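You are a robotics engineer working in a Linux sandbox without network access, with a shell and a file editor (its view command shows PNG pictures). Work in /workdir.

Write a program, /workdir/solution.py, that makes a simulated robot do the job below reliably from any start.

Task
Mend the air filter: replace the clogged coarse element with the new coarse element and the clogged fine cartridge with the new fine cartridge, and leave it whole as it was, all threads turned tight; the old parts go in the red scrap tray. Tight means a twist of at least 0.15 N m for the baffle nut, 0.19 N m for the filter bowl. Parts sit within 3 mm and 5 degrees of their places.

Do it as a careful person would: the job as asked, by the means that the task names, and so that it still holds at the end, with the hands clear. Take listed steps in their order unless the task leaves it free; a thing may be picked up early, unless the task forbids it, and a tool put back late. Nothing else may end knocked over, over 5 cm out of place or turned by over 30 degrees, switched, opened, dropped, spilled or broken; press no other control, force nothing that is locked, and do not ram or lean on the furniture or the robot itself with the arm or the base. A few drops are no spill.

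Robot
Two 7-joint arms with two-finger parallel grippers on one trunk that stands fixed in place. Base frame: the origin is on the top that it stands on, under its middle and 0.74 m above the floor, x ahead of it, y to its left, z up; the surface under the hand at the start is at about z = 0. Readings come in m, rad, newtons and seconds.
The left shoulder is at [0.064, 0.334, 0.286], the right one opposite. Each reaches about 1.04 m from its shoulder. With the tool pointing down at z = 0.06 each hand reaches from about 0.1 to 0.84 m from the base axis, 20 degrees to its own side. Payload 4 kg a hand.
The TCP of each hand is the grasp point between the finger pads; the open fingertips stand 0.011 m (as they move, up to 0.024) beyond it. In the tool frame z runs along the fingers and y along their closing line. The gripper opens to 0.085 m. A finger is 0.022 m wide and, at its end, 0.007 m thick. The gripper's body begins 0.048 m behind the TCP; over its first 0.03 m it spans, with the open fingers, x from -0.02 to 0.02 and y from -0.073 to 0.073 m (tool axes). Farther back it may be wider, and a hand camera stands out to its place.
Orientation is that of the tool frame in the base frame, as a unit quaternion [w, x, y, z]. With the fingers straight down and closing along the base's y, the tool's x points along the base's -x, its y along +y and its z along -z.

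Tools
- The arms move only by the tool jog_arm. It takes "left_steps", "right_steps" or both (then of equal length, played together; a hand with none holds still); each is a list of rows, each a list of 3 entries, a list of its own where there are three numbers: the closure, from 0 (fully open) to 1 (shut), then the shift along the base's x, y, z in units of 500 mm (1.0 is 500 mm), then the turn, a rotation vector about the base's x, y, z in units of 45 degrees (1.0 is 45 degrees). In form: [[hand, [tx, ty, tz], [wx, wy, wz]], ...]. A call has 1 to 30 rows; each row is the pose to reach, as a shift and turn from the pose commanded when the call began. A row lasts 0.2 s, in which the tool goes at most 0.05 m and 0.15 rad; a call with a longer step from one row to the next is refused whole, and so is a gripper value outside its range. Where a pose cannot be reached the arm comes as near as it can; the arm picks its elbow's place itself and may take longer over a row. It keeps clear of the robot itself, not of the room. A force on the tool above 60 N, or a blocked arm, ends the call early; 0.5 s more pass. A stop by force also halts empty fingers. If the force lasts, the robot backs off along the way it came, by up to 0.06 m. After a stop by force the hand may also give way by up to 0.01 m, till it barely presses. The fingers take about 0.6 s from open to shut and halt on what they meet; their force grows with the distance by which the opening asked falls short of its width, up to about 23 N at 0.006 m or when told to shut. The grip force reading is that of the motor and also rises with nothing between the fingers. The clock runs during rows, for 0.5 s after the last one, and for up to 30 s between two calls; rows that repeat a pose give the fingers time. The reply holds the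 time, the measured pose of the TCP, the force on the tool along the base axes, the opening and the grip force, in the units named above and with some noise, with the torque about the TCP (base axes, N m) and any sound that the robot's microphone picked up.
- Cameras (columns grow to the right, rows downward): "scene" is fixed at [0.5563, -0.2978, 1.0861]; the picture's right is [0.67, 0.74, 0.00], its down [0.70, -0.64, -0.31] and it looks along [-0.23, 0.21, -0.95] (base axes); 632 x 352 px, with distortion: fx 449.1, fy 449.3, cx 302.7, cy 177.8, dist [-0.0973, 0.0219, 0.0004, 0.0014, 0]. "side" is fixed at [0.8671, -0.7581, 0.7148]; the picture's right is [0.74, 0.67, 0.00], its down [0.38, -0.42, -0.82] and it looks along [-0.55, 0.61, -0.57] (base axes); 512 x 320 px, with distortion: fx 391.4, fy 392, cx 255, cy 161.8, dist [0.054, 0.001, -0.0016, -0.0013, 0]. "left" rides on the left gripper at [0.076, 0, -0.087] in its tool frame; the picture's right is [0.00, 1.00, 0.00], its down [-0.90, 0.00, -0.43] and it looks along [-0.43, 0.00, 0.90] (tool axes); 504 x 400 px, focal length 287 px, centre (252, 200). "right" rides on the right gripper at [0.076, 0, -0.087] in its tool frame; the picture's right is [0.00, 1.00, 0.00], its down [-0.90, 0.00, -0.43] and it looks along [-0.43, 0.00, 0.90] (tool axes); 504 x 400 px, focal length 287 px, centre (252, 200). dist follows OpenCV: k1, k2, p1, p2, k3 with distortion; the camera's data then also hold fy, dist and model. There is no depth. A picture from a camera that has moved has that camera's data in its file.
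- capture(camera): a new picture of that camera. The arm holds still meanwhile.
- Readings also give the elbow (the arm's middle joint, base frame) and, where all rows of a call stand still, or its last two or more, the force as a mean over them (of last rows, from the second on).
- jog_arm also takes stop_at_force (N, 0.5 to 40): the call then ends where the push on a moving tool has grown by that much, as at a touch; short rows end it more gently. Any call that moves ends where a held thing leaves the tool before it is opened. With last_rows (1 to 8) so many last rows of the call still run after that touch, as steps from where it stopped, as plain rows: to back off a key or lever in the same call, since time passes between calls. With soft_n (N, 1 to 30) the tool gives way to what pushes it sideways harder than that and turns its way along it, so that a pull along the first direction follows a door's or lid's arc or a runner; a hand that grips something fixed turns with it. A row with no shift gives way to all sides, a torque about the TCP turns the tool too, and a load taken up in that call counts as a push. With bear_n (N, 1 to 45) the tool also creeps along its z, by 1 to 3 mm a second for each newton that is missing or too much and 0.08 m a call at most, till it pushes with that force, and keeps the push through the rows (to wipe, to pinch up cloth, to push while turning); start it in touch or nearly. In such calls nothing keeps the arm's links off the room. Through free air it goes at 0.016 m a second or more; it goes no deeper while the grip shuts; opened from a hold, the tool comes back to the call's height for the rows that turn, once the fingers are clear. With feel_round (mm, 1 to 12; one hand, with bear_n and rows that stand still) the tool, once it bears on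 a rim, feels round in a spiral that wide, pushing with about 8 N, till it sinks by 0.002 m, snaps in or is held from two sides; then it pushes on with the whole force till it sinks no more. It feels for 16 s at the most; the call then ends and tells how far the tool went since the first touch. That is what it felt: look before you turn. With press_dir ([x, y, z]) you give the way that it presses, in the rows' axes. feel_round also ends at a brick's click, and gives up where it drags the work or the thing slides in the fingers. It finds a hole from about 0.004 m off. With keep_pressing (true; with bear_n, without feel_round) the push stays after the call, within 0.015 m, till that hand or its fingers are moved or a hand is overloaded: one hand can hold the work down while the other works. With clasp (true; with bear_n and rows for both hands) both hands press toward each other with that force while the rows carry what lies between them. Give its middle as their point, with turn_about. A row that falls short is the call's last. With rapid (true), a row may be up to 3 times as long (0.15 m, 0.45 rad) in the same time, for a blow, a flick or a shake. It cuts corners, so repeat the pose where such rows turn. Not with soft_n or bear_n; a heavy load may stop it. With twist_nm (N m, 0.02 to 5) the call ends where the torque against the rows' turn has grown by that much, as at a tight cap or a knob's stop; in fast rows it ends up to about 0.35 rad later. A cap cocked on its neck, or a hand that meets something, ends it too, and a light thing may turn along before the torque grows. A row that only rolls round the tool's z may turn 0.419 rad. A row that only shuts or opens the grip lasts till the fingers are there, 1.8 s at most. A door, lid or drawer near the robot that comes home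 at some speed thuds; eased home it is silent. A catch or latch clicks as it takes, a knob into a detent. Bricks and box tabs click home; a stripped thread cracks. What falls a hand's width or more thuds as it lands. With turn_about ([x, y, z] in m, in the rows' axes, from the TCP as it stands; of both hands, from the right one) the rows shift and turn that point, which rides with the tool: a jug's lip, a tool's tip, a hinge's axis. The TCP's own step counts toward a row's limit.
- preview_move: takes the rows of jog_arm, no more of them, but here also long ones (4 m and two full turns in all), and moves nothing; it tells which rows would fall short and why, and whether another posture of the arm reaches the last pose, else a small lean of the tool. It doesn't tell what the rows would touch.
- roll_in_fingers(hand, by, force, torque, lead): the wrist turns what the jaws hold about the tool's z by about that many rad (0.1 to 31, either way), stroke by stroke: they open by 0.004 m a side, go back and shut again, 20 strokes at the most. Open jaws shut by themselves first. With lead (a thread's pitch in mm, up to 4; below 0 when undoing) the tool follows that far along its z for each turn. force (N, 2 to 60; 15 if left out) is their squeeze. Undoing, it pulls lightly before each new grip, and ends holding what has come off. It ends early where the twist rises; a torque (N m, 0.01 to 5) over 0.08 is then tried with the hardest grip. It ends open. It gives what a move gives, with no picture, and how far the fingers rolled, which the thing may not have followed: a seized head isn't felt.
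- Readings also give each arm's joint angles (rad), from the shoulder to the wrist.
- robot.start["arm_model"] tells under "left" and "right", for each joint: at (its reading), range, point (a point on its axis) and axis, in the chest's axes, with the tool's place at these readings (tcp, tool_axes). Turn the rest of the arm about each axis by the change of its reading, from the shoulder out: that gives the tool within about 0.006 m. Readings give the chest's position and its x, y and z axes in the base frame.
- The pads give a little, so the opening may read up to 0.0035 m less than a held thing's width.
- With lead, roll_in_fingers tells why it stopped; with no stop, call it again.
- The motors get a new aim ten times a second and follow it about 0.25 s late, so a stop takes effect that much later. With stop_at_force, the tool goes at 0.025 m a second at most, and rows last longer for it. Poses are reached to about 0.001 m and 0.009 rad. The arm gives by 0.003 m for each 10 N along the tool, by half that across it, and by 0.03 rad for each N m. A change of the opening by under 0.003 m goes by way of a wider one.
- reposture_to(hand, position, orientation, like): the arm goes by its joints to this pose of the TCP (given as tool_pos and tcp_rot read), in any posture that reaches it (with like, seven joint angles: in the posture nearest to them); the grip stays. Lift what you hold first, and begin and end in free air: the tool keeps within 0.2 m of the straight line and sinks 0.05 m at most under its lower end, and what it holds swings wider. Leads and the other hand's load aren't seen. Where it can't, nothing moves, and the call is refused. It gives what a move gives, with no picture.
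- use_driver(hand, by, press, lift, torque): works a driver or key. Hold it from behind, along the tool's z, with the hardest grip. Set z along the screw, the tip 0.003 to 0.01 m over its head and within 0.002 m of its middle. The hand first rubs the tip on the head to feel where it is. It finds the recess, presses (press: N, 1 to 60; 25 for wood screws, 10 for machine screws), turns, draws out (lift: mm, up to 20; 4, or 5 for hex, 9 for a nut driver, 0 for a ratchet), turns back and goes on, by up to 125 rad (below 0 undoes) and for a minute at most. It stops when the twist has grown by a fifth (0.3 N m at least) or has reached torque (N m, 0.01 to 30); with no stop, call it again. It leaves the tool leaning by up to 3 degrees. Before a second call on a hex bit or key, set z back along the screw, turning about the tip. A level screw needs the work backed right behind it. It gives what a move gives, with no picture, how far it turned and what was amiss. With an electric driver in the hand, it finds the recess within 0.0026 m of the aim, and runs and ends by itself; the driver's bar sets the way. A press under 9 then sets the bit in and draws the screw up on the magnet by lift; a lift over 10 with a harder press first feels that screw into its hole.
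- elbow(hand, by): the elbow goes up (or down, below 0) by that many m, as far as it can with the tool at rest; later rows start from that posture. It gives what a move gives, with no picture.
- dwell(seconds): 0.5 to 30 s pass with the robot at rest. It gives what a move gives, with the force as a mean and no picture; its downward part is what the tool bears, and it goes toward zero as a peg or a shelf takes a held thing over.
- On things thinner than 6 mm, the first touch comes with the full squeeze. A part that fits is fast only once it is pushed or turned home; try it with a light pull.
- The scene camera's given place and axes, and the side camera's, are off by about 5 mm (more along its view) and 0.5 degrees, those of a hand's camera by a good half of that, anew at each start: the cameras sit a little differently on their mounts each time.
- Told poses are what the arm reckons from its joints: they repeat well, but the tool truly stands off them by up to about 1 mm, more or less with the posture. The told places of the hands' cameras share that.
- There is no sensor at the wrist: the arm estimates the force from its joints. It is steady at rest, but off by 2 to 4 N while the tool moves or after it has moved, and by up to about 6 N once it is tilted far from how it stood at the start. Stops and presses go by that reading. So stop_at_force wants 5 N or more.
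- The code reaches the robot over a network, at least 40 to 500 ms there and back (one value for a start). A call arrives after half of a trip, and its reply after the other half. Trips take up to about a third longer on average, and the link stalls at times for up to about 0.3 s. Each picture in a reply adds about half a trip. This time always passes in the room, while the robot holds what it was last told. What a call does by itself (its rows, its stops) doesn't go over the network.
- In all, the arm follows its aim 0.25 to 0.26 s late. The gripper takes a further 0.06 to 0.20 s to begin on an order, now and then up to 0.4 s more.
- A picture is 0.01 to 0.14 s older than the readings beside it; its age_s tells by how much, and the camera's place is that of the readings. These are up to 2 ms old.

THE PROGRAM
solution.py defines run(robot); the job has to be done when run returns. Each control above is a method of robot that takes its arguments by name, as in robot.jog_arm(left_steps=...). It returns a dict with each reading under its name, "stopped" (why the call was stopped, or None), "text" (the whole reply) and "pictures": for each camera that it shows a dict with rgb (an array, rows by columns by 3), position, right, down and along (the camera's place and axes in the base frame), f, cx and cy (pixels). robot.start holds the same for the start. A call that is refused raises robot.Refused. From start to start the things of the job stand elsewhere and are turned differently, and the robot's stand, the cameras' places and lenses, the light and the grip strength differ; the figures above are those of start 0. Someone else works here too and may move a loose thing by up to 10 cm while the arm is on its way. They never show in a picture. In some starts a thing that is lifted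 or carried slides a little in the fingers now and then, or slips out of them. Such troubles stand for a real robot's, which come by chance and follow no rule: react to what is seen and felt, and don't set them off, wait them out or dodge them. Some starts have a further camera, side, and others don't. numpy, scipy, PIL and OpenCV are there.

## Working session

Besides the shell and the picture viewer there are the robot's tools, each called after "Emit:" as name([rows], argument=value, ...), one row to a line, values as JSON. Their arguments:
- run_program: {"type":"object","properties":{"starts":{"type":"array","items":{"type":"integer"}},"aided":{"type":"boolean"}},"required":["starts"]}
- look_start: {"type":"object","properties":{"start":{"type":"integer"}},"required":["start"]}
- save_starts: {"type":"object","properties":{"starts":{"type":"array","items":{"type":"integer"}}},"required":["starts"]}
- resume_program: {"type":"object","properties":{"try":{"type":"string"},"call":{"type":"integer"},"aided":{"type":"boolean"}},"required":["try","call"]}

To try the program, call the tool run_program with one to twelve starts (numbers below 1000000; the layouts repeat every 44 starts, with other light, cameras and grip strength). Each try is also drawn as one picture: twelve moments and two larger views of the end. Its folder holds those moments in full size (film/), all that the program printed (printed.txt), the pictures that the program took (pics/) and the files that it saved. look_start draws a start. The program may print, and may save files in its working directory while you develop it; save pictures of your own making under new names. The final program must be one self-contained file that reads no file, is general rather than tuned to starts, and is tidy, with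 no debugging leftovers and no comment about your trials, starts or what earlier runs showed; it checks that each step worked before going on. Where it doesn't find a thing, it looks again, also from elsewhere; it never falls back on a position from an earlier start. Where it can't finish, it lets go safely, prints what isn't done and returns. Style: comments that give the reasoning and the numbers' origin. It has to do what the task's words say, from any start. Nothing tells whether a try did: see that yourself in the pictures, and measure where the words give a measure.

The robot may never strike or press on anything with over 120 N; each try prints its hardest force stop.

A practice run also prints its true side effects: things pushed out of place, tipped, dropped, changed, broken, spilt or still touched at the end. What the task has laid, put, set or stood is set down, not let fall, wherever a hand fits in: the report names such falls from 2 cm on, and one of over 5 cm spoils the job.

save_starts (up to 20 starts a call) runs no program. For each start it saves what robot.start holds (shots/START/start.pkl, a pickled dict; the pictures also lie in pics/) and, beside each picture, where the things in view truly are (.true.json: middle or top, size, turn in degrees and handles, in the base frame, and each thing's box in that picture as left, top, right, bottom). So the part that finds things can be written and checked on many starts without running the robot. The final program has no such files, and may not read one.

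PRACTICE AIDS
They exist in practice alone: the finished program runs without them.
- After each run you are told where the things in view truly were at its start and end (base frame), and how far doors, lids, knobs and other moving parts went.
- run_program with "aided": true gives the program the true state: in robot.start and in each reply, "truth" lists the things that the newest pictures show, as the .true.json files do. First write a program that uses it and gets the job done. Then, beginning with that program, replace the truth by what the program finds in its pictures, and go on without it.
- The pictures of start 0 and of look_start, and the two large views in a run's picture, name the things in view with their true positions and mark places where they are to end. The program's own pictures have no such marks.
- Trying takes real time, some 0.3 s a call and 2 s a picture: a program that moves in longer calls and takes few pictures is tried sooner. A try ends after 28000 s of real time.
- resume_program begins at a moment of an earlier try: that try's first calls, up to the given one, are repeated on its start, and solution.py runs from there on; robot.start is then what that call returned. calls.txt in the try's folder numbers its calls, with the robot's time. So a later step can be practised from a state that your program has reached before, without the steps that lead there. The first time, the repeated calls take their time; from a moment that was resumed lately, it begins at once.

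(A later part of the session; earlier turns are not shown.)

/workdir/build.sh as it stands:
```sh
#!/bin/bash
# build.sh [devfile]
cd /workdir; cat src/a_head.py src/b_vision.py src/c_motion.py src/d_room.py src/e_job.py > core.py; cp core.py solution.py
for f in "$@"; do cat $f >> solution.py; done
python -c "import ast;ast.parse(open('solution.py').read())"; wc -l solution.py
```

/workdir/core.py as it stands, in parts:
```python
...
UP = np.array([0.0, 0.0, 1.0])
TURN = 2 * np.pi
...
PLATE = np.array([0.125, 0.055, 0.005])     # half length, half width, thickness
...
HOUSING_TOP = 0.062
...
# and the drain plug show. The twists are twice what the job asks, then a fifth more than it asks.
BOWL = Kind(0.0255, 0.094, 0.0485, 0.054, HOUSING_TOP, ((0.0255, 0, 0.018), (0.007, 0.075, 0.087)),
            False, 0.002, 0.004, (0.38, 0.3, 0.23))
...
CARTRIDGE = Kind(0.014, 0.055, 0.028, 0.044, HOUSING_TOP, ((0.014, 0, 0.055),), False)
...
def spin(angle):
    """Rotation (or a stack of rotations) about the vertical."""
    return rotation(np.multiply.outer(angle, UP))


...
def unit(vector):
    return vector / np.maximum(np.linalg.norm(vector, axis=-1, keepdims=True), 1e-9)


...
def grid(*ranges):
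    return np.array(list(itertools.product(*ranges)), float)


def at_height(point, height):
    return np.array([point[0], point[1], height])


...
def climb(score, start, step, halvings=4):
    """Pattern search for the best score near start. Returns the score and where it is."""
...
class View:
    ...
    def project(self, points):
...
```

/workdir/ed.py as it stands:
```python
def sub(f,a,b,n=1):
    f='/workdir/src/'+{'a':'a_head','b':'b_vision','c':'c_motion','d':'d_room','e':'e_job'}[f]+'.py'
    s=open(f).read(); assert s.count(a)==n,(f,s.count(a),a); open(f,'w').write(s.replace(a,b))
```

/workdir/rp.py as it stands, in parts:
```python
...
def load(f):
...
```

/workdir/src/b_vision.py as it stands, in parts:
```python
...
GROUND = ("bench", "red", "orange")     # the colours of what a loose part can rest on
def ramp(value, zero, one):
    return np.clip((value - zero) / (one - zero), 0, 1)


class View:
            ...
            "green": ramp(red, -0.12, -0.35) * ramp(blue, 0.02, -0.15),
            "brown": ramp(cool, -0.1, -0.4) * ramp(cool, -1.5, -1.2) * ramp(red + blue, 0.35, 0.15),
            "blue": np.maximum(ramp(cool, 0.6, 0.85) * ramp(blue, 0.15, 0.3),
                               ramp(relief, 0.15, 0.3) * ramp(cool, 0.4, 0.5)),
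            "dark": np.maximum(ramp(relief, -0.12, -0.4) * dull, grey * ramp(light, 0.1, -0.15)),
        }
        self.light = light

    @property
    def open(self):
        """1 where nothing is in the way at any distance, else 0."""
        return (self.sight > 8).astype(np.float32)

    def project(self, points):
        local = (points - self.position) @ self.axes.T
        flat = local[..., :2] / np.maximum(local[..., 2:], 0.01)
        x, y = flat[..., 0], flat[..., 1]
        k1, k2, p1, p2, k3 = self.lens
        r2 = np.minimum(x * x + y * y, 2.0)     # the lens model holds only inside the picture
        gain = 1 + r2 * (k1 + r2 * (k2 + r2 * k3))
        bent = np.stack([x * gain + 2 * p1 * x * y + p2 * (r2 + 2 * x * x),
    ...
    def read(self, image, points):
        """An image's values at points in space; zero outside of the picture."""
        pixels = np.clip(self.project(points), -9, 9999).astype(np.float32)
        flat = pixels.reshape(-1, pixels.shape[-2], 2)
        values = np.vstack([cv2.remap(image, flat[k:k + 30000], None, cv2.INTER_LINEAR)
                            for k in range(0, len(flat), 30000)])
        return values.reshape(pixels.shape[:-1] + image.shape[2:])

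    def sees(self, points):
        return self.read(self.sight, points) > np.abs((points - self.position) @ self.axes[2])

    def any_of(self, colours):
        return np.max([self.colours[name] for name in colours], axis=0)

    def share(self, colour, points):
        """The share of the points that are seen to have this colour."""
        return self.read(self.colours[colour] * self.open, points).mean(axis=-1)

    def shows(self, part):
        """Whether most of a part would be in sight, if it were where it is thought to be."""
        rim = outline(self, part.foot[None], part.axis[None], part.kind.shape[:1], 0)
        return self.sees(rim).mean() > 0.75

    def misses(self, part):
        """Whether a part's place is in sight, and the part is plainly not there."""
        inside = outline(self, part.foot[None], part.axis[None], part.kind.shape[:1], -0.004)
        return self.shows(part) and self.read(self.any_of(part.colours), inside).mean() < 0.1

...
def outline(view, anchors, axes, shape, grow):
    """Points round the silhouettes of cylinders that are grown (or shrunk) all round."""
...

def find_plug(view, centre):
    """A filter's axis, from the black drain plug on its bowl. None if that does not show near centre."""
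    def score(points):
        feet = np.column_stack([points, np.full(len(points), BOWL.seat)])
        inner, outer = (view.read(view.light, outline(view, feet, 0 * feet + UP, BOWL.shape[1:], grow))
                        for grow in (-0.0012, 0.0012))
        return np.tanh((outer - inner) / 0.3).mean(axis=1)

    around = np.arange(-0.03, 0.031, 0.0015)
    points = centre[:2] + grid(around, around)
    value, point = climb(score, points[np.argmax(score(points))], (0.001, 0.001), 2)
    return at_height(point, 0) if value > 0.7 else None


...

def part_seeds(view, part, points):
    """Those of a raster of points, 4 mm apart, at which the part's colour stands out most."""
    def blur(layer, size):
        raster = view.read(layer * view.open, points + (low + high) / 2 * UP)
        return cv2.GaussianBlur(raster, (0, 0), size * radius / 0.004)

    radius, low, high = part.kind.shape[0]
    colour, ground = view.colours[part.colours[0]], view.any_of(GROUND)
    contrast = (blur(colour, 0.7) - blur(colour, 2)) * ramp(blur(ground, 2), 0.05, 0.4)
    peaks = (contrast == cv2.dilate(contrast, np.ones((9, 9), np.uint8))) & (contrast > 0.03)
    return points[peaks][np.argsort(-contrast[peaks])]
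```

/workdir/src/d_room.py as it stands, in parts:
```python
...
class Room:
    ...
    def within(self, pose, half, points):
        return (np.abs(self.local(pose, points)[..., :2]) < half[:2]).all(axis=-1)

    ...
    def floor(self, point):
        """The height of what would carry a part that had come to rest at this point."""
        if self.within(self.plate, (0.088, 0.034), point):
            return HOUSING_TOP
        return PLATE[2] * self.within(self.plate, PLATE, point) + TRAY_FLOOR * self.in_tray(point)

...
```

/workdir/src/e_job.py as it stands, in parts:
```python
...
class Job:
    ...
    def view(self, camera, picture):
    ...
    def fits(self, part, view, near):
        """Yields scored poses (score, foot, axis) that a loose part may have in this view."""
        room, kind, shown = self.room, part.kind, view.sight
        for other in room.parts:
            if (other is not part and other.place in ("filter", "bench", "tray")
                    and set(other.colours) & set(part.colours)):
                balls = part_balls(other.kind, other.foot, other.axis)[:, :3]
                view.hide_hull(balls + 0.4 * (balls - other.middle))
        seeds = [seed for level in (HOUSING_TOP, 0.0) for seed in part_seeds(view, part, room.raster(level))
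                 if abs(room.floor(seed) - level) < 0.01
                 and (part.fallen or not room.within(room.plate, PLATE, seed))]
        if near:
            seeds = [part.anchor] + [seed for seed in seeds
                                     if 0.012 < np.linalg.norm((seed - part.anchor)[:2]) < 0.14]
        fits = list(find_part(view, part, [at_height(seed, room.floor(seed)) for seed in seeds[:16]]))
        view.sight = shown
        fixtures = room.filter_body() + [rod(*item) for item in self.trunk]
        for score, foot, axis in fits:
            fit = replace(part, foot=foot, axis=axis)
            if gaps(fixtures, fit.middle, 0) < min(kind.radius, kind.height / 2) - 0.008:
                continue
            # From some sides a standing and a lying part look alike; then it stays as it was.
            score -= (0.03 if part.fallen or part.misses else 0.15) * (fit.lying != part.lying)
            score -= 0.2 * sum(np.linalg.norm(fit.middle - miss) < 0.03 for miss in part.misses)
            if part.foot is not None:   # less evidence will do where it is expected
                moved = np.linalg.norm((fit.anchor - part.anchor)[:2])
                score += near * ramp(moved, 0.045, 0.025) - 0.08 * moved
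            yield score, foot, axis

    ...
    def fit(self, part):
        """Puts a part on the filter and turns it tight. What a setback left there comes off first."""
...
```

```bash
cd /workdir && cat t_bowl.py rp.py rv.py t_sv.py dev_drop.py dev_bowl.py dev_log.py dr.sh; sed -n 186,196p src/d_room.py
```

```text
"""features at true bowl poses"""
import rp,pickle,collections,multiprocessing
from rp import *
from core import *
SH=((0.007,0.079,0.087),(0.0255,0,0.018),(0.0235,0.02,0.06))
def feats(view,foot,axis,band,shape=SH):
    L=np.dstack([view.logs,view.colours['dark']]); out=[]
    for pc in shape:
        i,o=(outline(view,foot,axis,[pc],g) for g in(-band,band)); ch=view.read(L,i)-view.read(L,o); s=view.sees(o)
        out.append((ch,s,view.read(L,i)))
    return out
def sc(view,foot,axis,band,shape=SH[:2]):
    return sum(np.where(s,0.4*ch[...,3]+0.6*np.tanh(np.linalg.norm(ch[...,:3],axis=-1)/0.35),0.3).mean(1) for ch,s,_ in feats(view,foot,axis,band,shape))/2
def pose(P,t):
    tl=np.radians(t['tilt']); a=np.column_stack([np.sin(tl)*np.cos(P[:,2]),np.sin(tl)*np.sin(P[:,2]),np.full(len(P),np.cos(tl))])
    return np.array(t['centre'])+np.c_[P[:,:2],0*P[:,0]]-0.047*a,a
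def one(f):
    job,part,view,d,t=load(f)
    if part.kind is not BOWL or not visible(view,t): return None
    band=max(0.0012,1.4*np.linalg.norm(t['centre']-view.position)/view.focal[0]); r=0.006 if d['camera'] in('left','right') else 0.012
    P=grid(np.linspace(-r,r,5),np.linspace(-r,r,5),np.arange(72)*TURN/72 if t['tilt']>5 else [0])
    v,p=climb(lambda P:sc(view,*pose(P,t),band),P[np.argmax(sc(view,*pose(P,t),max(band,.003)))],(.002,.002,.04),2)
    return f,d['camera'],tuple(t['centre'])+(t['tilt'],),v,p
if __name__=='__main__':
    with multiprocessing.Pool(2) as P: res=[r for r in P.map(one,files()) if r]
    G=collections.defaultdict(list)
    for r in res: G[(r[0].split('/')[1],r[2])].append(r)
    out={}
    for k,rs in G.items():
        h=max(rs,key=lambda r:r[3]+0.1*(r[1] in('left','right')))[4][2]; agree=np.mean([np.cos(r[4][2]-h)>0.95 for r in rs])
        print(k[0][-4:],k[1],len(rs),'h %.2f agree %.2f'%(h%TURN,agree),'best %.2f med %.2f'%(max(r[3] for r in rs),np.median([r[3] for r in rs])))
        out[k]=h
    pickle.dump(out,open('/tmp/heads.pkl','wb'))
"""replay of spot samples"""
import os; os.environ['OMP_NUM_THREADS']='1'; os.environ['OPENBLAS_NUM_THREADS']='1'
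import pickle,glob,sys,numpy as np,cam,core
from core import *
NAMES = {'new element': 'new coarse element', 'new cartridge': 'new fine cartridge', 'clogged element': 'clogged coarse element', 'clogged cartridge': 'clogged fine cartridge', 'baffle nut': 'baffle nut'}
class R:
    def __init__(s,i): s.start=cam.start(i)
_jobs={}
def load(f):
    d=pickle.load(open(f,'rb')); lay=int(f.split('start')[1].split('/')[0])%44
    job=Job(R(lay)); room=job.room
    for k,v in d['room'].items(): setattr(room,k,v)
    room.coarse.centre,room.fine.centre=d['centres']
    for p,q in zip(room.parts,d['parts']):
        for k,v in q.items(): setattr(p,k,v)
    part=next(p for p in room.parts if p.name==d['part'])
    job.choose_arms() if '--arms' in sys.argv else None
    view=View(d['picture']); view.position=d['position']; view.sight=d['sight'].astype(np.float32); view.sight[view.sight==0]=7
    name=NAMES.get(part.name,'filter bowl'); ts=[t for t in d['truth'] if t['name']==name and 'centre' in t]
    if name=='filter bowl':
        o=room.fine_bowl if part is room.coarse_bowl else room.coarse_bowl
        ts=[t for t in ts if o.foot is None or np.linalg.norm(o.middle-t['centre'])>0.03]
    return job,part,view,d,(ts[0] if ts else None)
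def visible(view,t):
    if not t or t['centre'][2]<-0.1: return False
    c=np.array(t['centre']); p=view.project(c); h,w=view.sight.shape
    return bool(15<p[0]<w-15 and 15<p[1]<h-15 and view.sees(c+0.012*grid((-1,1),(-1,1),[0])).all())
def one(f):
    job,part,view,d,t=load(f); vis=visible(view,t)
    fits=list(job.fits(part,view,d['near'])); best=max(fits,key=lambda x:x[0],default=(0,None,None))
    mid=lambda x:x[1]+x[2]*part.kind.height/2
    good=max([x[0] for x in fits if t and np.linalg.norm((mid(x)-t['centre'])[:2])<0.02],default=-1)
    if best[0]>=0.6: res='TP' if t and np.linalg.norm((mid(best)-t['centre'])[:2])<0.02 else 'FP'
    else: res='FN' if vis else 'TN'
    return f,d['camera'],d['call'],part.name,res,round(float(best[0]),2),round(float(good),2),t and t['centre'],t and t.get('tilt'),vis,None if best[1] is None else mid(best).round(3).tolist()
def files(pat='runs/0*'): return sorted(glob.glob(pat+'/spot_*.pkl'))
if __name__=='__main__':
    import multiprocessing,collections
    with multiprocessing.Pool(2) as P: res=P.map(one,files(sys.argv[1] if len(sys.argv)>1 else 'runs/0*'))
    pickle.dump(res,open('/tmp/rp.pkl','wb'))
    c=collections.defaultdict(collections.Counter)
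    for r in res: c[(r[3].split()[-1] if 'bowl' in r[3] else r[3], 'hand' if r[1] in('left','right') else 'fixed')][r[4]]+=1
    for k in sorted(c): print(k,dict(c[k]))
"""crops of replay results: rv.py KIND [hand|fixed|all] [name] [skip]"""
import sys,pickle,cv2,numpy as np,rp
res=pickle.load(open('/tmp/rp.pkl','rb')); kind=sys.argv[1]; cams=sys.argv[2] if len(sys.argv)>2 else 'all'; name=sys.argv[3] if len(sys.argv)>3 else ''; skip=int(sys.argv[4]) if len(sys.argv)>4 else 0
sel=[r for r in res if r[4]==kind and name in r[3] and (cams=='all' or (cams=='hand')==(r[1] in('left','right')))]
print(len(sel)); tiles=[]
for r in sel[skip:skip+32]:
    job,part,view,d,t=rp.load(r[0]); c=np.array(r[10] if kind=='FP' else r[7]); p=view.project(c)
    s=max(24,int(0.075*view.focal[0]/np.linalg.norm(c-view.position))); img=d['picture']['rgb'][...,::-1].copy()
    img[cv2.morphologyEx((view.sight<8).astype(np.uint8),cv2.MORPH_GRADIENT,np.ones((2,2),np.uint8))>0]=(255,0,255)
    img=cv2.copyMakeBorder(img,400,400,400,400,0); x,y=np.clip(p,-200,800).astype(int)+400
    tile=cv2.resize(img[y-s:y+s,x-s:x+s],(200,200),interpolation=cv2.INTER_CUBIC)
    for k,txt in enumerate((r[0].split('/')[1][1:].replace('_start','_')+' '+r[0][-7:-4],'%s %.2f/%.2f'%(r[1][:2],r[5],r[6]))): cv2.putText(tile,txt,(2,12+14*k),0,0.42,(0,255,255),1)
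    tiles.append(tile)
while len(tiles)%8: tiles.append(np.zeros((200,200,3),np.uint8))
cv2.imwrite('v/m.png',np.vstack([np.hstack(tiles[i:i+8]) for i in range(0,len(tiles),8)]))
import os; os.environ['OMP_NUM_THREADS']='1'; os.environ['OPENBLAS_NUM_THREADS']='1'
import sys,time,multiprocessing,numpy as np,cam,core,cv2
from core import *
cv2.setNumThreads(1)
class R:
    def __init__(s,i): s.start=cam.start(i)
def one(i):
    j=Job(R(i)); T=cam.truth(i); c=time.process_time(); j.move_high=None
    try: j.survey()
    except Exception as e: return i,'x','x',0
    o=[]
    for p,n in ((j.room.new_element,'new coarse element'),(j.room.new_cartridge,'new fine cartridge')):
        o.append('lost' if p.place=='lost' else 'ok' if np.linalg.norm((p.middle-T[n]['centre'])[:2])<0.025 and p.upright else 'WRONG')
    return (i,*o,time.process_time()-c)
if __name__=='__main__':
    with multiprocessing.Pool(2) as P: res=P.map(one,sorted(int(x) for x in os.listdir('shots') if x.isdigit()))
    print([r[:3] for r in res if r[1:3]!=('ok','ok')],np.mean([r[3] for r in res]))


# ---- DEV forced drops
import pickle as _pk, copy as _cp
HAZARD = 0.022      # per laden row
class DSpy(Spy):
    job = None; drops = 0; last = []
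    def keep(s, r):
        super().keep(r)
        if r.get('pictures'): s.last = r.get('truth') or []
    def jog_arm(s, **k):
        h = 'left' if 'left_steps' in k else 'right'; arm = s.job.arms[h == 'right']; rows = k[h + '_steps']
        fr = _sys._getframe(1); names = []
        while fr: names.append(fr.f_code.co_name); fr = fr.f_back
        free = 'drive' in names or ('probe' in names and 'take_off' in names) or ('glide' in names and 'grasp' in names)
        if arm.part and free and s.drops < 6 and 'withdraw' not in names:
            near = min(np.linalg.norm((arm.pos - st.centre)[:2]) for st in (s.job.room.coarse, s.job.room.fine)) < 0.03
            for i in range(len(rows)):
                if s.rng.random() < HAZARD * (0.6 if arm.part.name == s.prev else 1):
                    s.drops += 1; s.prev = arm.part.name
                    loose = max(0, 1 - (arm.opening + 0.02) / 0.085)
                    tail = [rows[min(j, len(rows) - 1)] for j in range(i, i + 3)]
                    k[h + '_steps'] = rows[:i] + [[loose, *r[1:]] for r in tail] + [[1.0, *tail[-1][1:]]]
                    k.pop('stop_at_force', None)
                    r = Spy.__getattr__(s, 'jog_arm')(**k)
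                    s.log('DROP', arm.part.name, np.round(r[h + '_tool_pos'], 3))
                    r['stopped'] = 'the held thing left the tool'
                    return r
        return Spy.__getattr__(s, 'jog_arm')(**k)
class DJob(LJob):
    saved = 0
    def view(s, camera, picture):
        v = super().view(camera, picture); v.picture, v.truth, v.camera, v.call = picture, s.robot.last, camera, s.robot.n
        return v
    def spot_part(s, part, views, near=0.0):
        views = list(views); v = views[0]
        if part.fallen and len(views) == 1:
            s.saved += 1
            room = _cp.copy(s.room); 
            def plain(p): return dict(name=p.name, place=p.place, foot=p.foot, axis=p.axis, fallen=p.fallen, sure=p.sure, misses=list(p.misses))
            _pk.dump(dict(picture={k: x for k, x in v.picture.items()}, position=v.position, sight=v.sight.astype(np.float16), truth=v.truth, camera=v.camera, call=v.call, near=near, part=part.name,
                          parts=[plain(p) for p in room.parts], room={k: getattr(room, k) for k in ('plate', 'tray', 'leaflet', 'bin', 'bin_score', 'extent', 'bare')},
                          centres=[room.coarse.centre, room.fine.centre]), open('spot_%03d.pkl' % s.saved, 'wb'))
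        ok = Job.spot_part(s, part, views, near); name = NAMES.get(part.name, 'filter bowl')
        ts = [t for t in v.truth if t['name'] == name and 'centre' in t]
        if name == 'filter bowl':
            o = s.room.fine_bowl if part is s.room.coarse_bowl else s.room.coarse_bowl
            ts = [t for t in ts if o.foot is None or np.linalg.norm(o.middle - t['centre']) > 0.03]
        t = ts[0] if ts else None
        s.robot.log('   SPOT', part.name, v.camera, ok and part.middle.round(3), ok and part.axis.round(2), 'true', t and (t['centre'], t.get('tilt')), 'err', ok and t and (1000 * (part.middle - t['centre'])).round(0))
        return ok
    def attempt(s, step, *a):
        s.robot.log('STEP', step.__name__, [p.name for p in a]); bad = 0
        for count in range(14):
            try:
                if count: s.recover()
                step(*a); return True
            except Slipped as e: print('S', end=' '); bad = 0
            except Setback as e:
                print('[%d]' % s.robot.n, str(e)[:60], end='; '); bad += 1
                if bad >= 4: break
        return False
def run(robot):
    spy = DSpy(robot); spy.prev = None
    spy.rng = np.random.default_rng(int(abs(robot.start['pictures']['scene']['rgb'].astype(float).sum())))
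    def init(self, *a): _init(self, *a); spy.log('SETBACK', *a)
    Setback.__init__ = init
    spy.job = DJob(spy); spy.job.run(); print('t', round(spy.t), 'calls', spy.n, 'drops', spy.drops)


# ---- DEV repeated drops
def run(robot):
    global HAZARD
    spy = DSpy(robot); spy.prev = None
    spy.rng = np.random.default_rng(int(abs(robot.start['pictures']['scene']['rgb'].astype(float).sum())))
    def init(self, *a): _init(self, *a); spy.log('SETBACK', *a)
    Setback.__init__ = init
    job = spy.job = DJob(spy); room = job.room; HAZARD = 0
    part = (room.coarse_bowl, room.fine_bowl)[spy.rng.integers(2)]
    if not (job.attempt(job.prepare) and job.attempt(job.remove, part)): return
    def get(part): job.fetch(part, job.planner.for_fitting, part.station.arm)
    def carry(part):
        job.travel(job.at_filter(part, -1)); job.put_aside(part.station.arm)
    out = []
    while spy.t < 1500 and spy.drops < 6:
        t = spy.t; HAZARD = 0; job.planner.failed.clear()
        ok = job.attempt(job.take_off if part.place == 'filter' else get, part)
        out.append('%s%d' % ('' if ok else 'FAIL', spy.t - t))
        if not ok: break
        HAZARD = 0.12
        try: carry(part)
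        except Slipped: out.append('D'); HAZARD = 0; job.recover()
        except Setback as e: out.append(str(e)); HAZARD = 0; job.recover()
    HAZARD = 0
    if ok: t = spy.t; ok = job.attempt(job.take_off if part.place == 'filter' else get, part); out.append('%s%d' % ('' if ok else 'FAIL', spy.t - t))
    job.attempt(job.withdraw); print(' '.join(out))


# ---- DEV
import time as _time, traceback as _tb, sys as _sys
class Spy:
    def __init__(s, robot):
        s._r = robot; s.start = robot.start; s.Refused = robot.Refused; s.f = open('log.txt', 'w'); s.n = 0; s.t = robot.start['t']; s.truth = {}; s.cpu=_time.process_time()
        s.keep(robot.start)
    def keep(s, r):
        for t in r.get('truth', []) or []:
            if 'centre' in t: s.truth[t['name']] = t
    def log(s, *a): print(*a, file=s.f, flush=True)
    def __getattr__(s, name):
        def f(**k):
            s.n += 1; cpu=_time.process_time()-s.cpu
            who = []; fr = _sys._getframe(1)
            while fr and len(who) < 9:
                if fr.f_code.co_name not in ('call', 'send', 'follow', 'attempt', 'run', '<module>', '<genexpr>'): who.append(fr.f_code.co_name)
                if fr.f_code.co_name=='attempt': break
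                fr = fr.f_back
            try: r = getattr(s._r, name)(**k)
            except Exception as e: s.log(s.n, 'REFUSED', name, e); raise
            s.keep(r); s.t = r.get('t', s.t)
            h = k.get('hand') or ('left' if 'left_steps' in k else 'right' if 'right_steps' in k else None)
            out = '%3d %6.1f %s' % (s.n, s.t, '<'.join(who[:4]))
            if cpu>1.5: out+=' cpu%.0f'%cpu
            if h:
                R = Rotation.from_quat(np.roll(r[h + '_tcp_rot'], -1)).as_matrix(); q = r[h + '_joint angles']
                out += ' %s%s p(%.4f %.4f %.4f) y%.2f tl%.3f o%.4f F(%.0f %.0f %.0f) T%.2f q3 %.2f q7 %.2f' % (h[0], '' if name == 'jog_arm' else ':' + name[:4], *r[h + '_tool_pos'], np.arctan2(-R[1, 0], -R[0, 0]), np.arccos(min(1, -R[2, 2])), r[h + '_opening'], *r[h + '_contact_force'], r[h + '_wrist_torque'][2], q[2], q[6])
                if name=='jog_arm': out+=' n%d'%len(k[h+'_steps'])
            else: out += ' %s %s' % (name, k)
            if r.get('stopped'): out += ' STOP ' + r['stopped'][:70]
            for w in ('short', 'sound', 'felt', 'sank'):
                if w in r.get('text', ''):
                    i = r['text'].find(w); out += ' TXT ' + r['text'][max(0, i - 50):i + 90].replace('\n', ' '); break
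            s.log(out); s.cpu=_time.process_time(); return r
        return f
NAMES = {'new element': 'new coarse element', 'new cartridge': 'new fine cartridge', 'clogged element': 'clogged coarse element', 'clogged cartridge': 'clogged fine cartridge', 'baffle nut': 'baffle nut'}
class LJob(Job):
    def spot_part(s, part, views, near=0.0):
        ok = super().spot_part(part, views, near); t = s.robot.truth.get(NAMES.get(part.name))
        s.robot.log('   SPOT', part.name, ok, ok and part.middle.round(4), ok and part.axis.round(2), 'err', ok and t and (1000 * (part.middle - t['centre'])).round(1))
        return ok
    def map_room(s, views):
        super().map_room(views); r = s.room
        s.robot.log('   ROOM plate', r.plate.round(4), 'coarse', r.coarse.centre.round(4), 'tray', r.tray, 'leaf', r.leaflet, 'bin', r.bin, r.bin_score, r.extent.round(2).tolist())
    def attempt(s, step, *a):
        s.robot.log('STEP', step.__name__, [p.name for p in a]); return super().attempt(step, *a)
    def recover(s):
        s.robot.log('RECOVER'); return super().recover()
_init = Setback.__init__
def run(robot):
    spy = Spy(robot)
    def init(self, *a): _init(self, *a); spy.log('SETBACK', *a)
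    Setback.__init__ = init
    LJob(spy).run(); print('t', round(spy.t), 'calls', spy.n)
#!/bin/bash
# each drop with the first true place seen after it
for d in "$@"; do echo "== $d"; awk '/^DROP|slipped out/{ if ($1=="DROP") {print prev; print $0}; w=1 } /SPOT/{ if (w && $0 !~ /true None/) {print; w=0} } {prev=substr($0,1,100)}' $d/log.txt | cut -c1-190; done

    def other(self, arm):
        return self.arms[arm is self.arms[0]]

    def solids(self, arm, skip=()):
        """Of the other arm only the column counts here; the rest of it can make way."""
        return self.room.solids(skip) + [rod(*item) for item in column(self.other(arm).chain)]

    def furniture(self, skip=()):
        return self.room.solids(skip) + [rod(*item) for arm in self.arms for item in column(arm.chain)]
```

```bash
cd /workdir && rm -rf src_v3 && cp -r src src_v3 && grep -n "anchor\|shape" src/*.py | grep -v "np.shape\|\.shape\[:\|reshape" | cut -c1-170; sed -n 266,275p src/d_room.py; ./build.sh; time python rp.py
```

```text
src/a_head.py:40:    shape: tuple            # the cylinders that a camera sees: (radius, from, to)
src/a_head.py:78:    def anchor(self):
src/a_head.py:80:        return self.foot + self.axis * np.mean(self.kind.shape[0][1:])
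src/b_vision.py:240:def outline(view, anchors, axes, shape, grow):
src/b_vision.py:242:    eye = unit(view.position - anchors)
src/b_vision.py:247:    for radius, low, high in shape:
src/b_vision.py:254:        points.append(anchors[:, None] + along[..., None] * axes[:, None] + (radius + grow) * ring)
src/b_vision.py:261:    anchor = np.mean(kind.shape[0][1:])
src/b_vision.py:262:    shape = [(radius, low - anchor, high - anchor) for radius, low, high in kind.shape]
src/b_vision.py:270:        height = level + (kind.radius if lying else anchor)
src/b_vision.py:275:        inner, outer = (outline(view, *pose_of(poses, level, lying), shape, grow)
src/b_vision.py:283:        inner, outer = (outline(view, middle[None], axis[None], shape[:1], grow)
src/b_vision.py:306:        yield value * likeness(middle, axis, band), middle - anchor * axis, axis
src/b_vision.py:313:        inner, outer = (view.read(view.light, outline(view, feet, 0 * feet + UP, BOWL.shape[1:], grow))
src/b_vision.py:343:    radius, low, high = part.kind.shape[0]
src/d_room.py:345:        shape = len(np.unique(room.cells[:, 0])), -1
src/e_job.py:102:            seeds = [part.anchor] + [seed for seed in seeds
src/e_job.py:103:                                     if 0.012 < np.linalg.norm((seed - part.anchor)[:2]) < 0.14]
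src/e_job.py:115:                moved = np.linalg.norm((fit.anchor - part.anchor)[:2])
            points = part.foot + np.outer(shares, part.axis * min(kind.height / 2, 0.04))
            ways = [([heading], rolls, points), ([heading + np.pi], rolls, points)]
            if kind.height < FULL_OPENING - 0.02:   # end to end, if it has rolled against something
                ways.append(([heading - np.pi / 2, heading + np.pi / 2], [0],
                             part.middle + np.outer((0, 0.005, -0.005), np.cross(UP, part.axis))))
        else:
            ways = [(np.arange(24) * TURN / 24, [0], [at_height(part.foot, level + kind.grip - 0.017)])]
        body = [drum(part.foot, part.axis, kind.radius, kind.height, 0)]
        # The solids are padded. Where the part itself is, there must be room for a finger as well.
        balls = part_balls(kind, part.foot, part.axis)
2172 solution.py
('baffle nut', 'fixed') {'TP': 1}
('baffle nut', 'hand') {'TP': 8, 'FN': 1}
('bowl', 'fixed') {'FN': 182, 'TN': 122, 'TP': 15, 'FP': 30}
('bowl', 'hand') {'TN': 233, 'FN': 130, 'TP': 67, 'FP': 18}
('clogged cartridge', 'hand') {'TP': 12}
('clogged element', 'fixed') {'TP': 1}
('clogged element', 'hand') {'FP': 1, 'TP': 9}
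('new cartridge', 'fixed') {'TP': 1, 'TN': 48}
('new cartridge', 'hand') {'FN': 1, 'TP': 8, 'TN': 48}
('new element', 'hand') {'TP': 9}
real	4m29.184s
user	7m46.367s
sys	0m41.700s
```

```bash
cd /workdir && python - <<'EOF'
from ed import sub
sub('a','''    @property
    def anchor(self):
        """The middle of the piece of it that shows best."""
        return self.foot + self.axis * np.mean(self.kind.shape[0][1:])
''','''    @property
    def anchors(self):
        """The middles of the pieces of it that show."""
        return self.foot + np.outer(np.mean(np.array(self.kind.shape)[:, 1:], axis=1), self.axis)
''')
sub('a','''((0.0255, 0, 0.018), (0.007, 0.075, 0.087))''','''((0.0255, 0, 0.018), (0.007, 0.079, 0.087))''')
s=open('src/b_vision.py').read()
i=s.index('def outline('); j=s.index('def find_plug(')
s=s[:i]+'''def outline(view, anchors, axes, piece, grow):
    """Points round the silhouettes of cylinders that are grown (or shrunk) all round."""
    radius, low, high = piece
    eye = unit(view.position - anchors)
    side = unit(np.cross(axes, eye))
    front = np.cross(side, axes)
    facing = np.sign((axes * eye).sum(axis=1))[:, None]
    # The camera's side of a cylinder is outlined by its far end, the other side by its near end.
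    count = 2 * int(radius / 0.0013)
    angles = np.r_[(np.arange(count) + 0.5) * TURN / count, 0, 0, 0, np.pi, np.pi, np.pi]
    ends = np.r_[-np.sign(np.sin(angles[:count])), -0.6, 0, 0.6, -0.6, 0, 0.6] * facing
    along = (low + high) / 2 + ends * ((high - low) / 2 + grow)
    ring = np.cos(angles)[:, None] * side[:, None] + np.sin(angles)[:, None] * front[:, None]
    return anchors[:, None] + along[..., None] * axes[:, None] + (radius + grow) * ring


def find_part(view, part, piece, seeds):
    """Yields a standing and a lying fit (score, foot, axis) with a piece of the part at each seed.

    The height of a seed is that of what would carry the part there.
    """
    kind, anchor = part.kind, np.mean(piece[1:])
    layers = np.dstack([view.logs, view.any_of(part.colours)])
    ground = view.any_of(GROUND)
    foreign = view.any_of({"green", "brown", "red", "paper", "blue"} - set(part.colours))
    foreign = np.maximum(foreign - layers[..., 3], 0)

    def pose_of(poses):
        """Feet and axes from the piece's place (x, y, z), the heading and the slope."""
        axes = np.cos(poses[:, 4:]) * spin(poses[:, 3])[:, :, 0] + np.sin(poses[:, 4:]) * UP
        return poses[:, :3] - anchor * axes, axes

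    def score(poses, pieces, band):
        # Its own colours just inside of each outline and not outside, and a sharp change across it.
        total = 0
        for each in pieces:
            inner, outer = (outline(view, *pose_of(poses), each, grow) for grow in (-band, band))
            change = view.read(layers, inner) - view.read(layers, outer)
            edge = np.tanh(np.linalg.norm(change[..., :3], axis=-1) / 0.35)
            # What is hidden counts as weak evidence.
            total += np.where(view.sees(outer), 0.4 * change[..., 3] + 0.6 * edge, 0.3).mean(axis=1)
        return total / len(pieces)

    def best(poses, pieces, band, steps):
        rough = poses[np.argmax(score(poses, pieces, max(band, 0.0022)))]
        return climb(lambda poses: score(poses, pieces, band), rough, steps, 3)

    def likeness(pose, band):
        # It must show, have no other thing's colour, and be on something that a part can rest on.
        inner, outer = (outline(view, *pose_of(pose[None]), piece, grow) for grow in (-band, 2 * band))
        value = (ramp(view.sees(inner).mean(), 0.2, 0.5) * ramp(view.read(foreign, inner).mean(), 0.5, 0.1)
                 * ramp(view.read(ground, outer).mean(), 0.1, 0.6))
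        if kind is CARTRIDGE:       # their caps are all alike, so a side that shows has to fit
            eye, axis = unit(view.position - pose[:3]), pose_of(pose[None])[1][0]
            side = (pose[:3] + np.linspace(-0.015, 0.015, 9)[:, None] * axis
                    + kind.radius * unit(eye - (eye @ axis) * axis))
            value *= max(ramp(view.share(part.colours[0], side), 0, 0.25),
                         ramp(abs(eye @ axis), 0.95, 0.98))
        return value

    around, headings = np.linspace(-0.018, 0.018, 10), np.arange(96) * TURN / 96
    for seed in seeds:
        band = max(0.0012, 1.4 * np.linalg.norm(seed - view.position) / view.focal[0])
        start = np.r_[seed, 0, 0]
        standing = best(start + grid(around, around, [anchor], [0], [np.pi / 2]), kind.shape, band,
                        (0.002, 0.002, 0, 0, 0))
        # A lying part is found piece first and then swung round that. One end may rest on something.
        pose = best(start + grid(around, around, [kind.radius], headings[:48:4], [0]), [piece], band,
                    (0.002, 0.002, 0, 0.08, 0))[1]
        slopes = (0, -0.2, 0.2) if kind is BOWL else (0,)
        lying = best(pose + grid([0], [0], [0], headings, slopes), kind.shape, band,
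                     (0.002, 0.002, 0, 0.04, 0))
        for value, pose in (standing, lying):
            (foot,), (axis,) = pose_of(pose[None])
            yield value * likeness(pose, band), foot, axis


'''+s[j:]
open('src/b_vision.py','w').write(s)
sub('b','part.kind.shape[:1], 0)','part.kind.shape[0], 0)')
sub('b','part.kind.shape[:1], -0.004)','part.kind.shape[0], -0.004)')
sub('b','BOWL.shape[1:], grow','BOWL.shape[1], grow')
sub('b','''def part_seeds(view, part, points):
    """Those of a raster of points, 4 mm apart, at which the part's colour stands out most."""
    def blur(layer, size):
        raster = view.read(layer * view.open, points + (low + high) / 2 * UP)
        return cv2.GaussianBlur(raster, (0, 0), size * radius / 0.004)

    radius, low, high = part.kind.shape[0]
''','''def part_seeds(view, part, piece, points):
    """Those of a raster of points, 4 mm apart, at which a piece of a part stands out most."""
    def blur(layer, size):
        raster = view.read(layer * view.open, points + height * UP)
        return cv2.GaussianBlur(raster, (0, 0), size * piece[0] / 0.004)

    # A bowl's plug is looked for where it is in a lying bowl; a standing one shows by its collar.
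    height = min(np.mean(piece[1:]), part.kind.radius * 2)
    height = height if height < 0.05 else part.kind.radius
''')
sub('e','''        seeds = [seed for level in (HOUSING_TOP, 0.0) for seed in part_seeds(view, part, room.raster(level))
                 if abs(room.floor(seed) - level) < 0.01
                 and (part.fallen or not room.within(room.plate, PLATE, seed))]
        if near:
            seeds = [part.anchor] + [seed for seed in seeds
                                     if 0.012 < np.linalg.norm((seed - part.anchor)[:2]) < 0.14]
        fits = list(find_part(view, part, [at_height(seed, room.floor(seed)) for seed in seeds[:16]]))
''','''        fits = []
        for k, piece in enumerate(kind.shape):
            seeds = [seed for level in (HOUSING_TOP, 0.0)
                     for seed in part_seeds(view, part, piece, room.raster(level))
                     if abs(room.floor(seed) - level) < 0.01
                     and (part.fallen or not room.within(room.plate, PLATE, seed))]
            if near:
                last = part.anchors[k]
                seeds = [last] + [seed for seed in seeds if 0.012 < np.linalg.norm((seed - last)[:2]) < 0.14]
            fits += find_part(view, part, piece, [at_height(seed, room.floor(seed)) for seed in seeds[:16]])
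''')
sub('e','''np.linalg.norm((fit.anchor - part.anchor)[:2])''','''np.linalg.norm((fit.anchors - part.anchors)[:, :2], axis=1).min()''')
EOF
./build.sh; time python rp.py 'runs/033*'
```

```text
2185 solution.py
('bowl', 'fixed') {'TP': 123, 'FP': 134, 'FN': 16, 'TN': 42}
('bowl', 'hand') {'TN': 178, 'TP': 140, 'FN': 46, 'FP': 42}
real	7m50.666s
user	14m58.047s
sys	0m25.294s
```

```bash
cd /workdir && python - <<'EOF'
import pickle,numpy as np
res=pickle.load(open('/tmp/rp.pkl','rb'))
for cam in ('hand','fixed'):
    r=[x for x in res if (x[1] in('left','right'))==(cam=='hand')]
    print(cam)
    for k in ('TP','FP','FN'):
        print(k,'best',np.percentile([x[5] for x in r if x[4]==k],(5,25,50,75,95)).round(2),'good',np.percentile([x[6] for x in r if x[4]==k],(5,25,50,75,95)).round(2))
EOF
python rv.py FP hand; cp v/m.png v/m1.png; python rv.py FN hand; cp v/m.png v/m2.png;  python rv.py FP fixed
```

```text
hand
TP best [0.64 0.69 0.78 0.9  1.01] good [0.64 0.69 0.78 0.9  1.01]
FP best [0.6  0.61 0.62 0.68 0.73] good [-1.   -1.   -1.    0.26  0.6 ]
FN best [0.49 0.54 0.57 0.59 0.6 ] good [-1.    0.14  0.38  0.48  0.59]
fixed
TP best [0.67 0.7  0.79 0.87 0.91] good [0.67 0.7  0.79 0.87 0.91]
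FP best [0.61 0.62 0.65 0.71 0.75] good [-1.   -1.    0.31  0.56  0.69]
FN best [0.44 0.48 0.55 0.57 0.59] good [0.4  0.42 0.44 0.48 0.52]
42
46
134
```

View /workdir/v/m1.png

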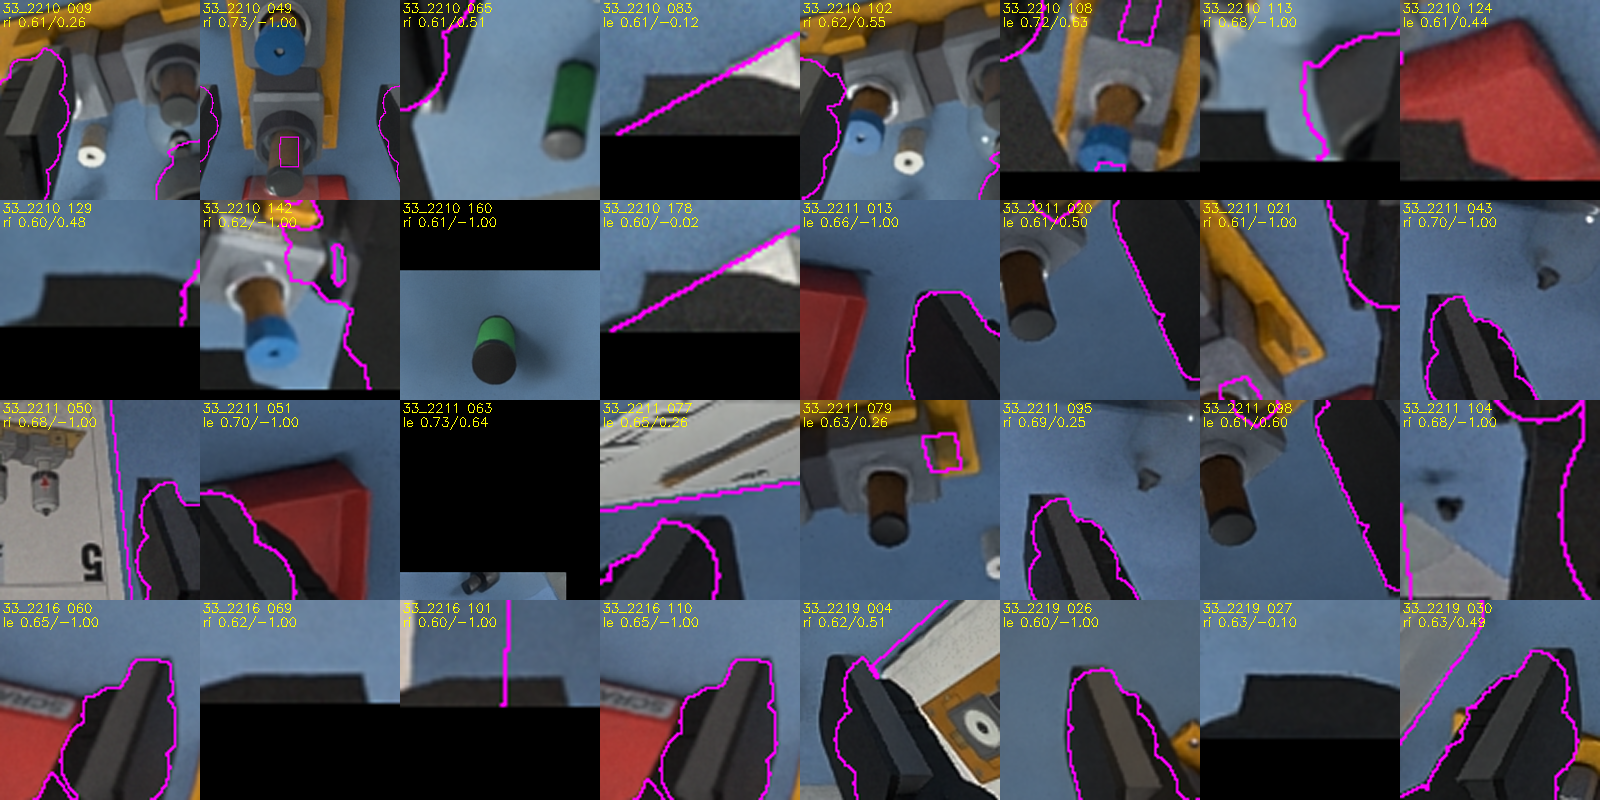

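View /workdir/v/m2.png

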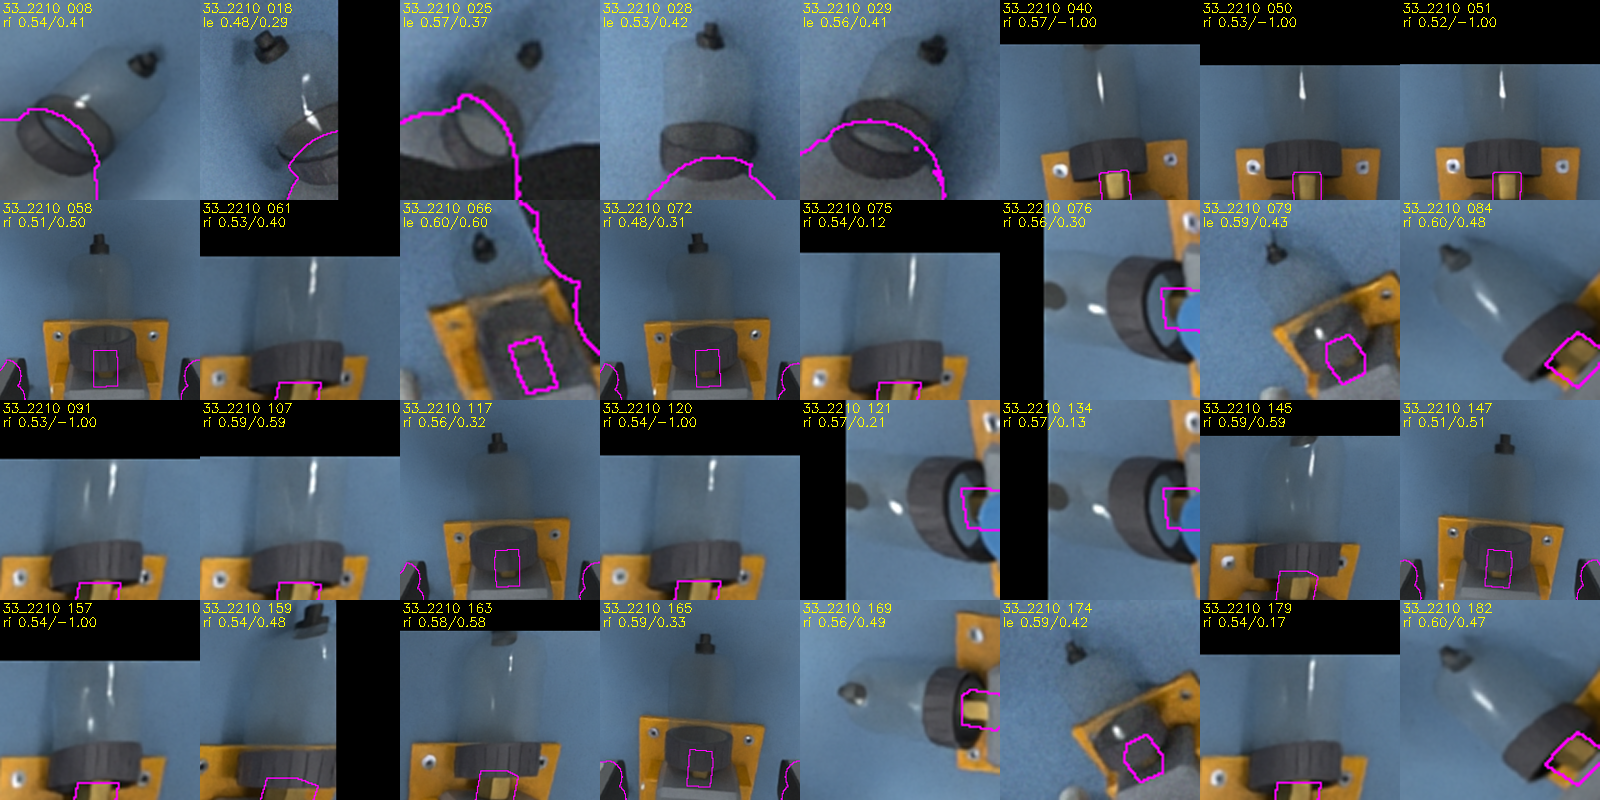

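```bash
cd /workdir && cat > t_one.py <<'EOF'
import sys,rp,pickle,time
from rp import *
import t_bowl
H=pickle.load(open('/tmp/heads.pkl','rb'))
tiles=[]
for a in sys.argv[1:]:
    s,n=a.split('/'); f=glob.glob('runs/033*start%s/spot_%s.pkl'%(s,n))[0]
    c=time.process_time(); job,part,view,d,t=load(f); c1=time.process_time()
    fits=sorted(job.fits(part,view,d['near']),key=lambda x:-x[0]); c2=time.process_time()
    print(a,'near',d['near'],'misses',len(part.misses),t and (t['centre'],t['tilt']),'time %.1f %.1f'%(c1-c,c2-c1),len(fits))
    img=d['picture']['rgb'][...,::-1].copy(); img=cv2.resize(img,None,fx=1.5,fy=1.5)
    m=cv2.resize((view.sight<8).astype(np.uint8),None,fx=1.5,fy=1.5,interpolation=0)
    img[cv2.morphologyEx(m,cv2.MORPH_GRADIENT,np.ones((2,2),np.uint8))>0]=(255,0,255)
    for k,(sc,foot,axis) in enumerate(fits[:3]):
        band=max(0.0012,1.4*np.linalg.norm(foot-view.position)/view.focal[0]); L=np.dstack([view.logs,view.colours['dark']]); o=[]
        for pc in BOWL.shape:
            i,ou=(outline(view,foot[None],axis[None],pc,g) for g in(-band,band)); ch=view.read(L,i)-view.read(L,ou); se=view.sees(ou)
            o+=[ch[...,3].mean(),np.tanh(np.linalg.norm(ch[...,:3],axis=-1)/0.35).mean(),se.mean()]
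            for p in view.project(outline(view,foot[None],axis[None],pc,0))[0]: cv2.circle(img,tuple(map(int,p*1.5)),1,[(0,255,0),(0,255,255),(0,0,255)][k],-1)
        print('  %.2f'%sc,(foot+axis*0.047).round(3),axis.round(2),np.round(o,2))
    tiles.append(cv2.resize(img,(756,600)))
if len(tiles)%2: tiles.append(0*tiles[0])
cv2.imwrite('v/m.png',np.vstack([np.hstack(tiles[i:i+2]) for i in range(0,len(tiles),2)]))
EOF
python t_one.py 2210/072 2210/165 2210/028 2211/043
```

```text
2210/072 near 0.0 misses 6 ([0.196, 0.184, 0.028], 101) time 0.0 1.0 33
  0.48 [0.146 0.081 0.08 ] [ 0.95 -0.25  0.2 ] [0.2  0.41 0.45 0.49 0.73 1.  ]
  0.48 [ 0.297 -0.062  0.026] [-0.93 -0.37  0.  ] [0.24 0.38 0.43 0.64 0.78 1.  ]
  0.46 [0.207 0.127 0.08 ] [ 0.32 -0.93  0.2 ] [0.33 0.65 1.   0.49 0.8  1.  ]
2210/165 near 0.0 misses 4 ([0.196, 0.184, 0.028], 101) time 0.0 0.9 38
  0.59 [0.189 0.103 0.095] [-0.28 -0.94 -0.2 ] [0.26 0.74 1.   0.36 0.76 1.  ]
  0.49 [0.277 0.022 0.018] [0.95 0.24 0.2 ] [0.15 0.71 1.   0.35 0.76 0.69]
  0.44 [0.188 0.112 0.088] [-0.25 -0.97  0.  ] [0.3  0.55 1.   0.42 0.8  1.  ]
2210/028 near 0.0 misses 4 ([0.137, 0.256, 0.025], 92) time 0.0 1.1 40
  0.53 [-0.021  0.333  0.033] [0.08 0.98 0.2 ] [0.48 0.71 0.75 0.32 0.8  0.31]
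  0.43 [-0.04   0.326  0.033] [-0.83 -0.53 -0.2 ] [0.15 0.58 0.27 0.35 0.84 1.  ]
  0.42 [0.139 0.248 0.026] [ 0.71 -0.71  0.  ] [0.57 0.94 1.   0.78 0.99 1.  ]
2211/043 near 0.0 misses 1 ([0.243, -0.411, 0.024], 90) time 0.0 1.2 60
  0.70 [ 0.279 -0.358  0.033] [-0.82 -0.54 -0.2 ] [0.31 0.84 0.45 0.87 0.98 1.  ]
  0.56 [ 0.517 -0.294  0.018] [-0.49 -0.85  0.2 ] [0.3  0.62 0.39 0.54 0.86 0.75]
  0.56 [ 0.3   -0.323  0.018] [ 0.68 -0.7   0.2 ] [0.31 0.62 0.36 0.54 0.92 0.75]
```

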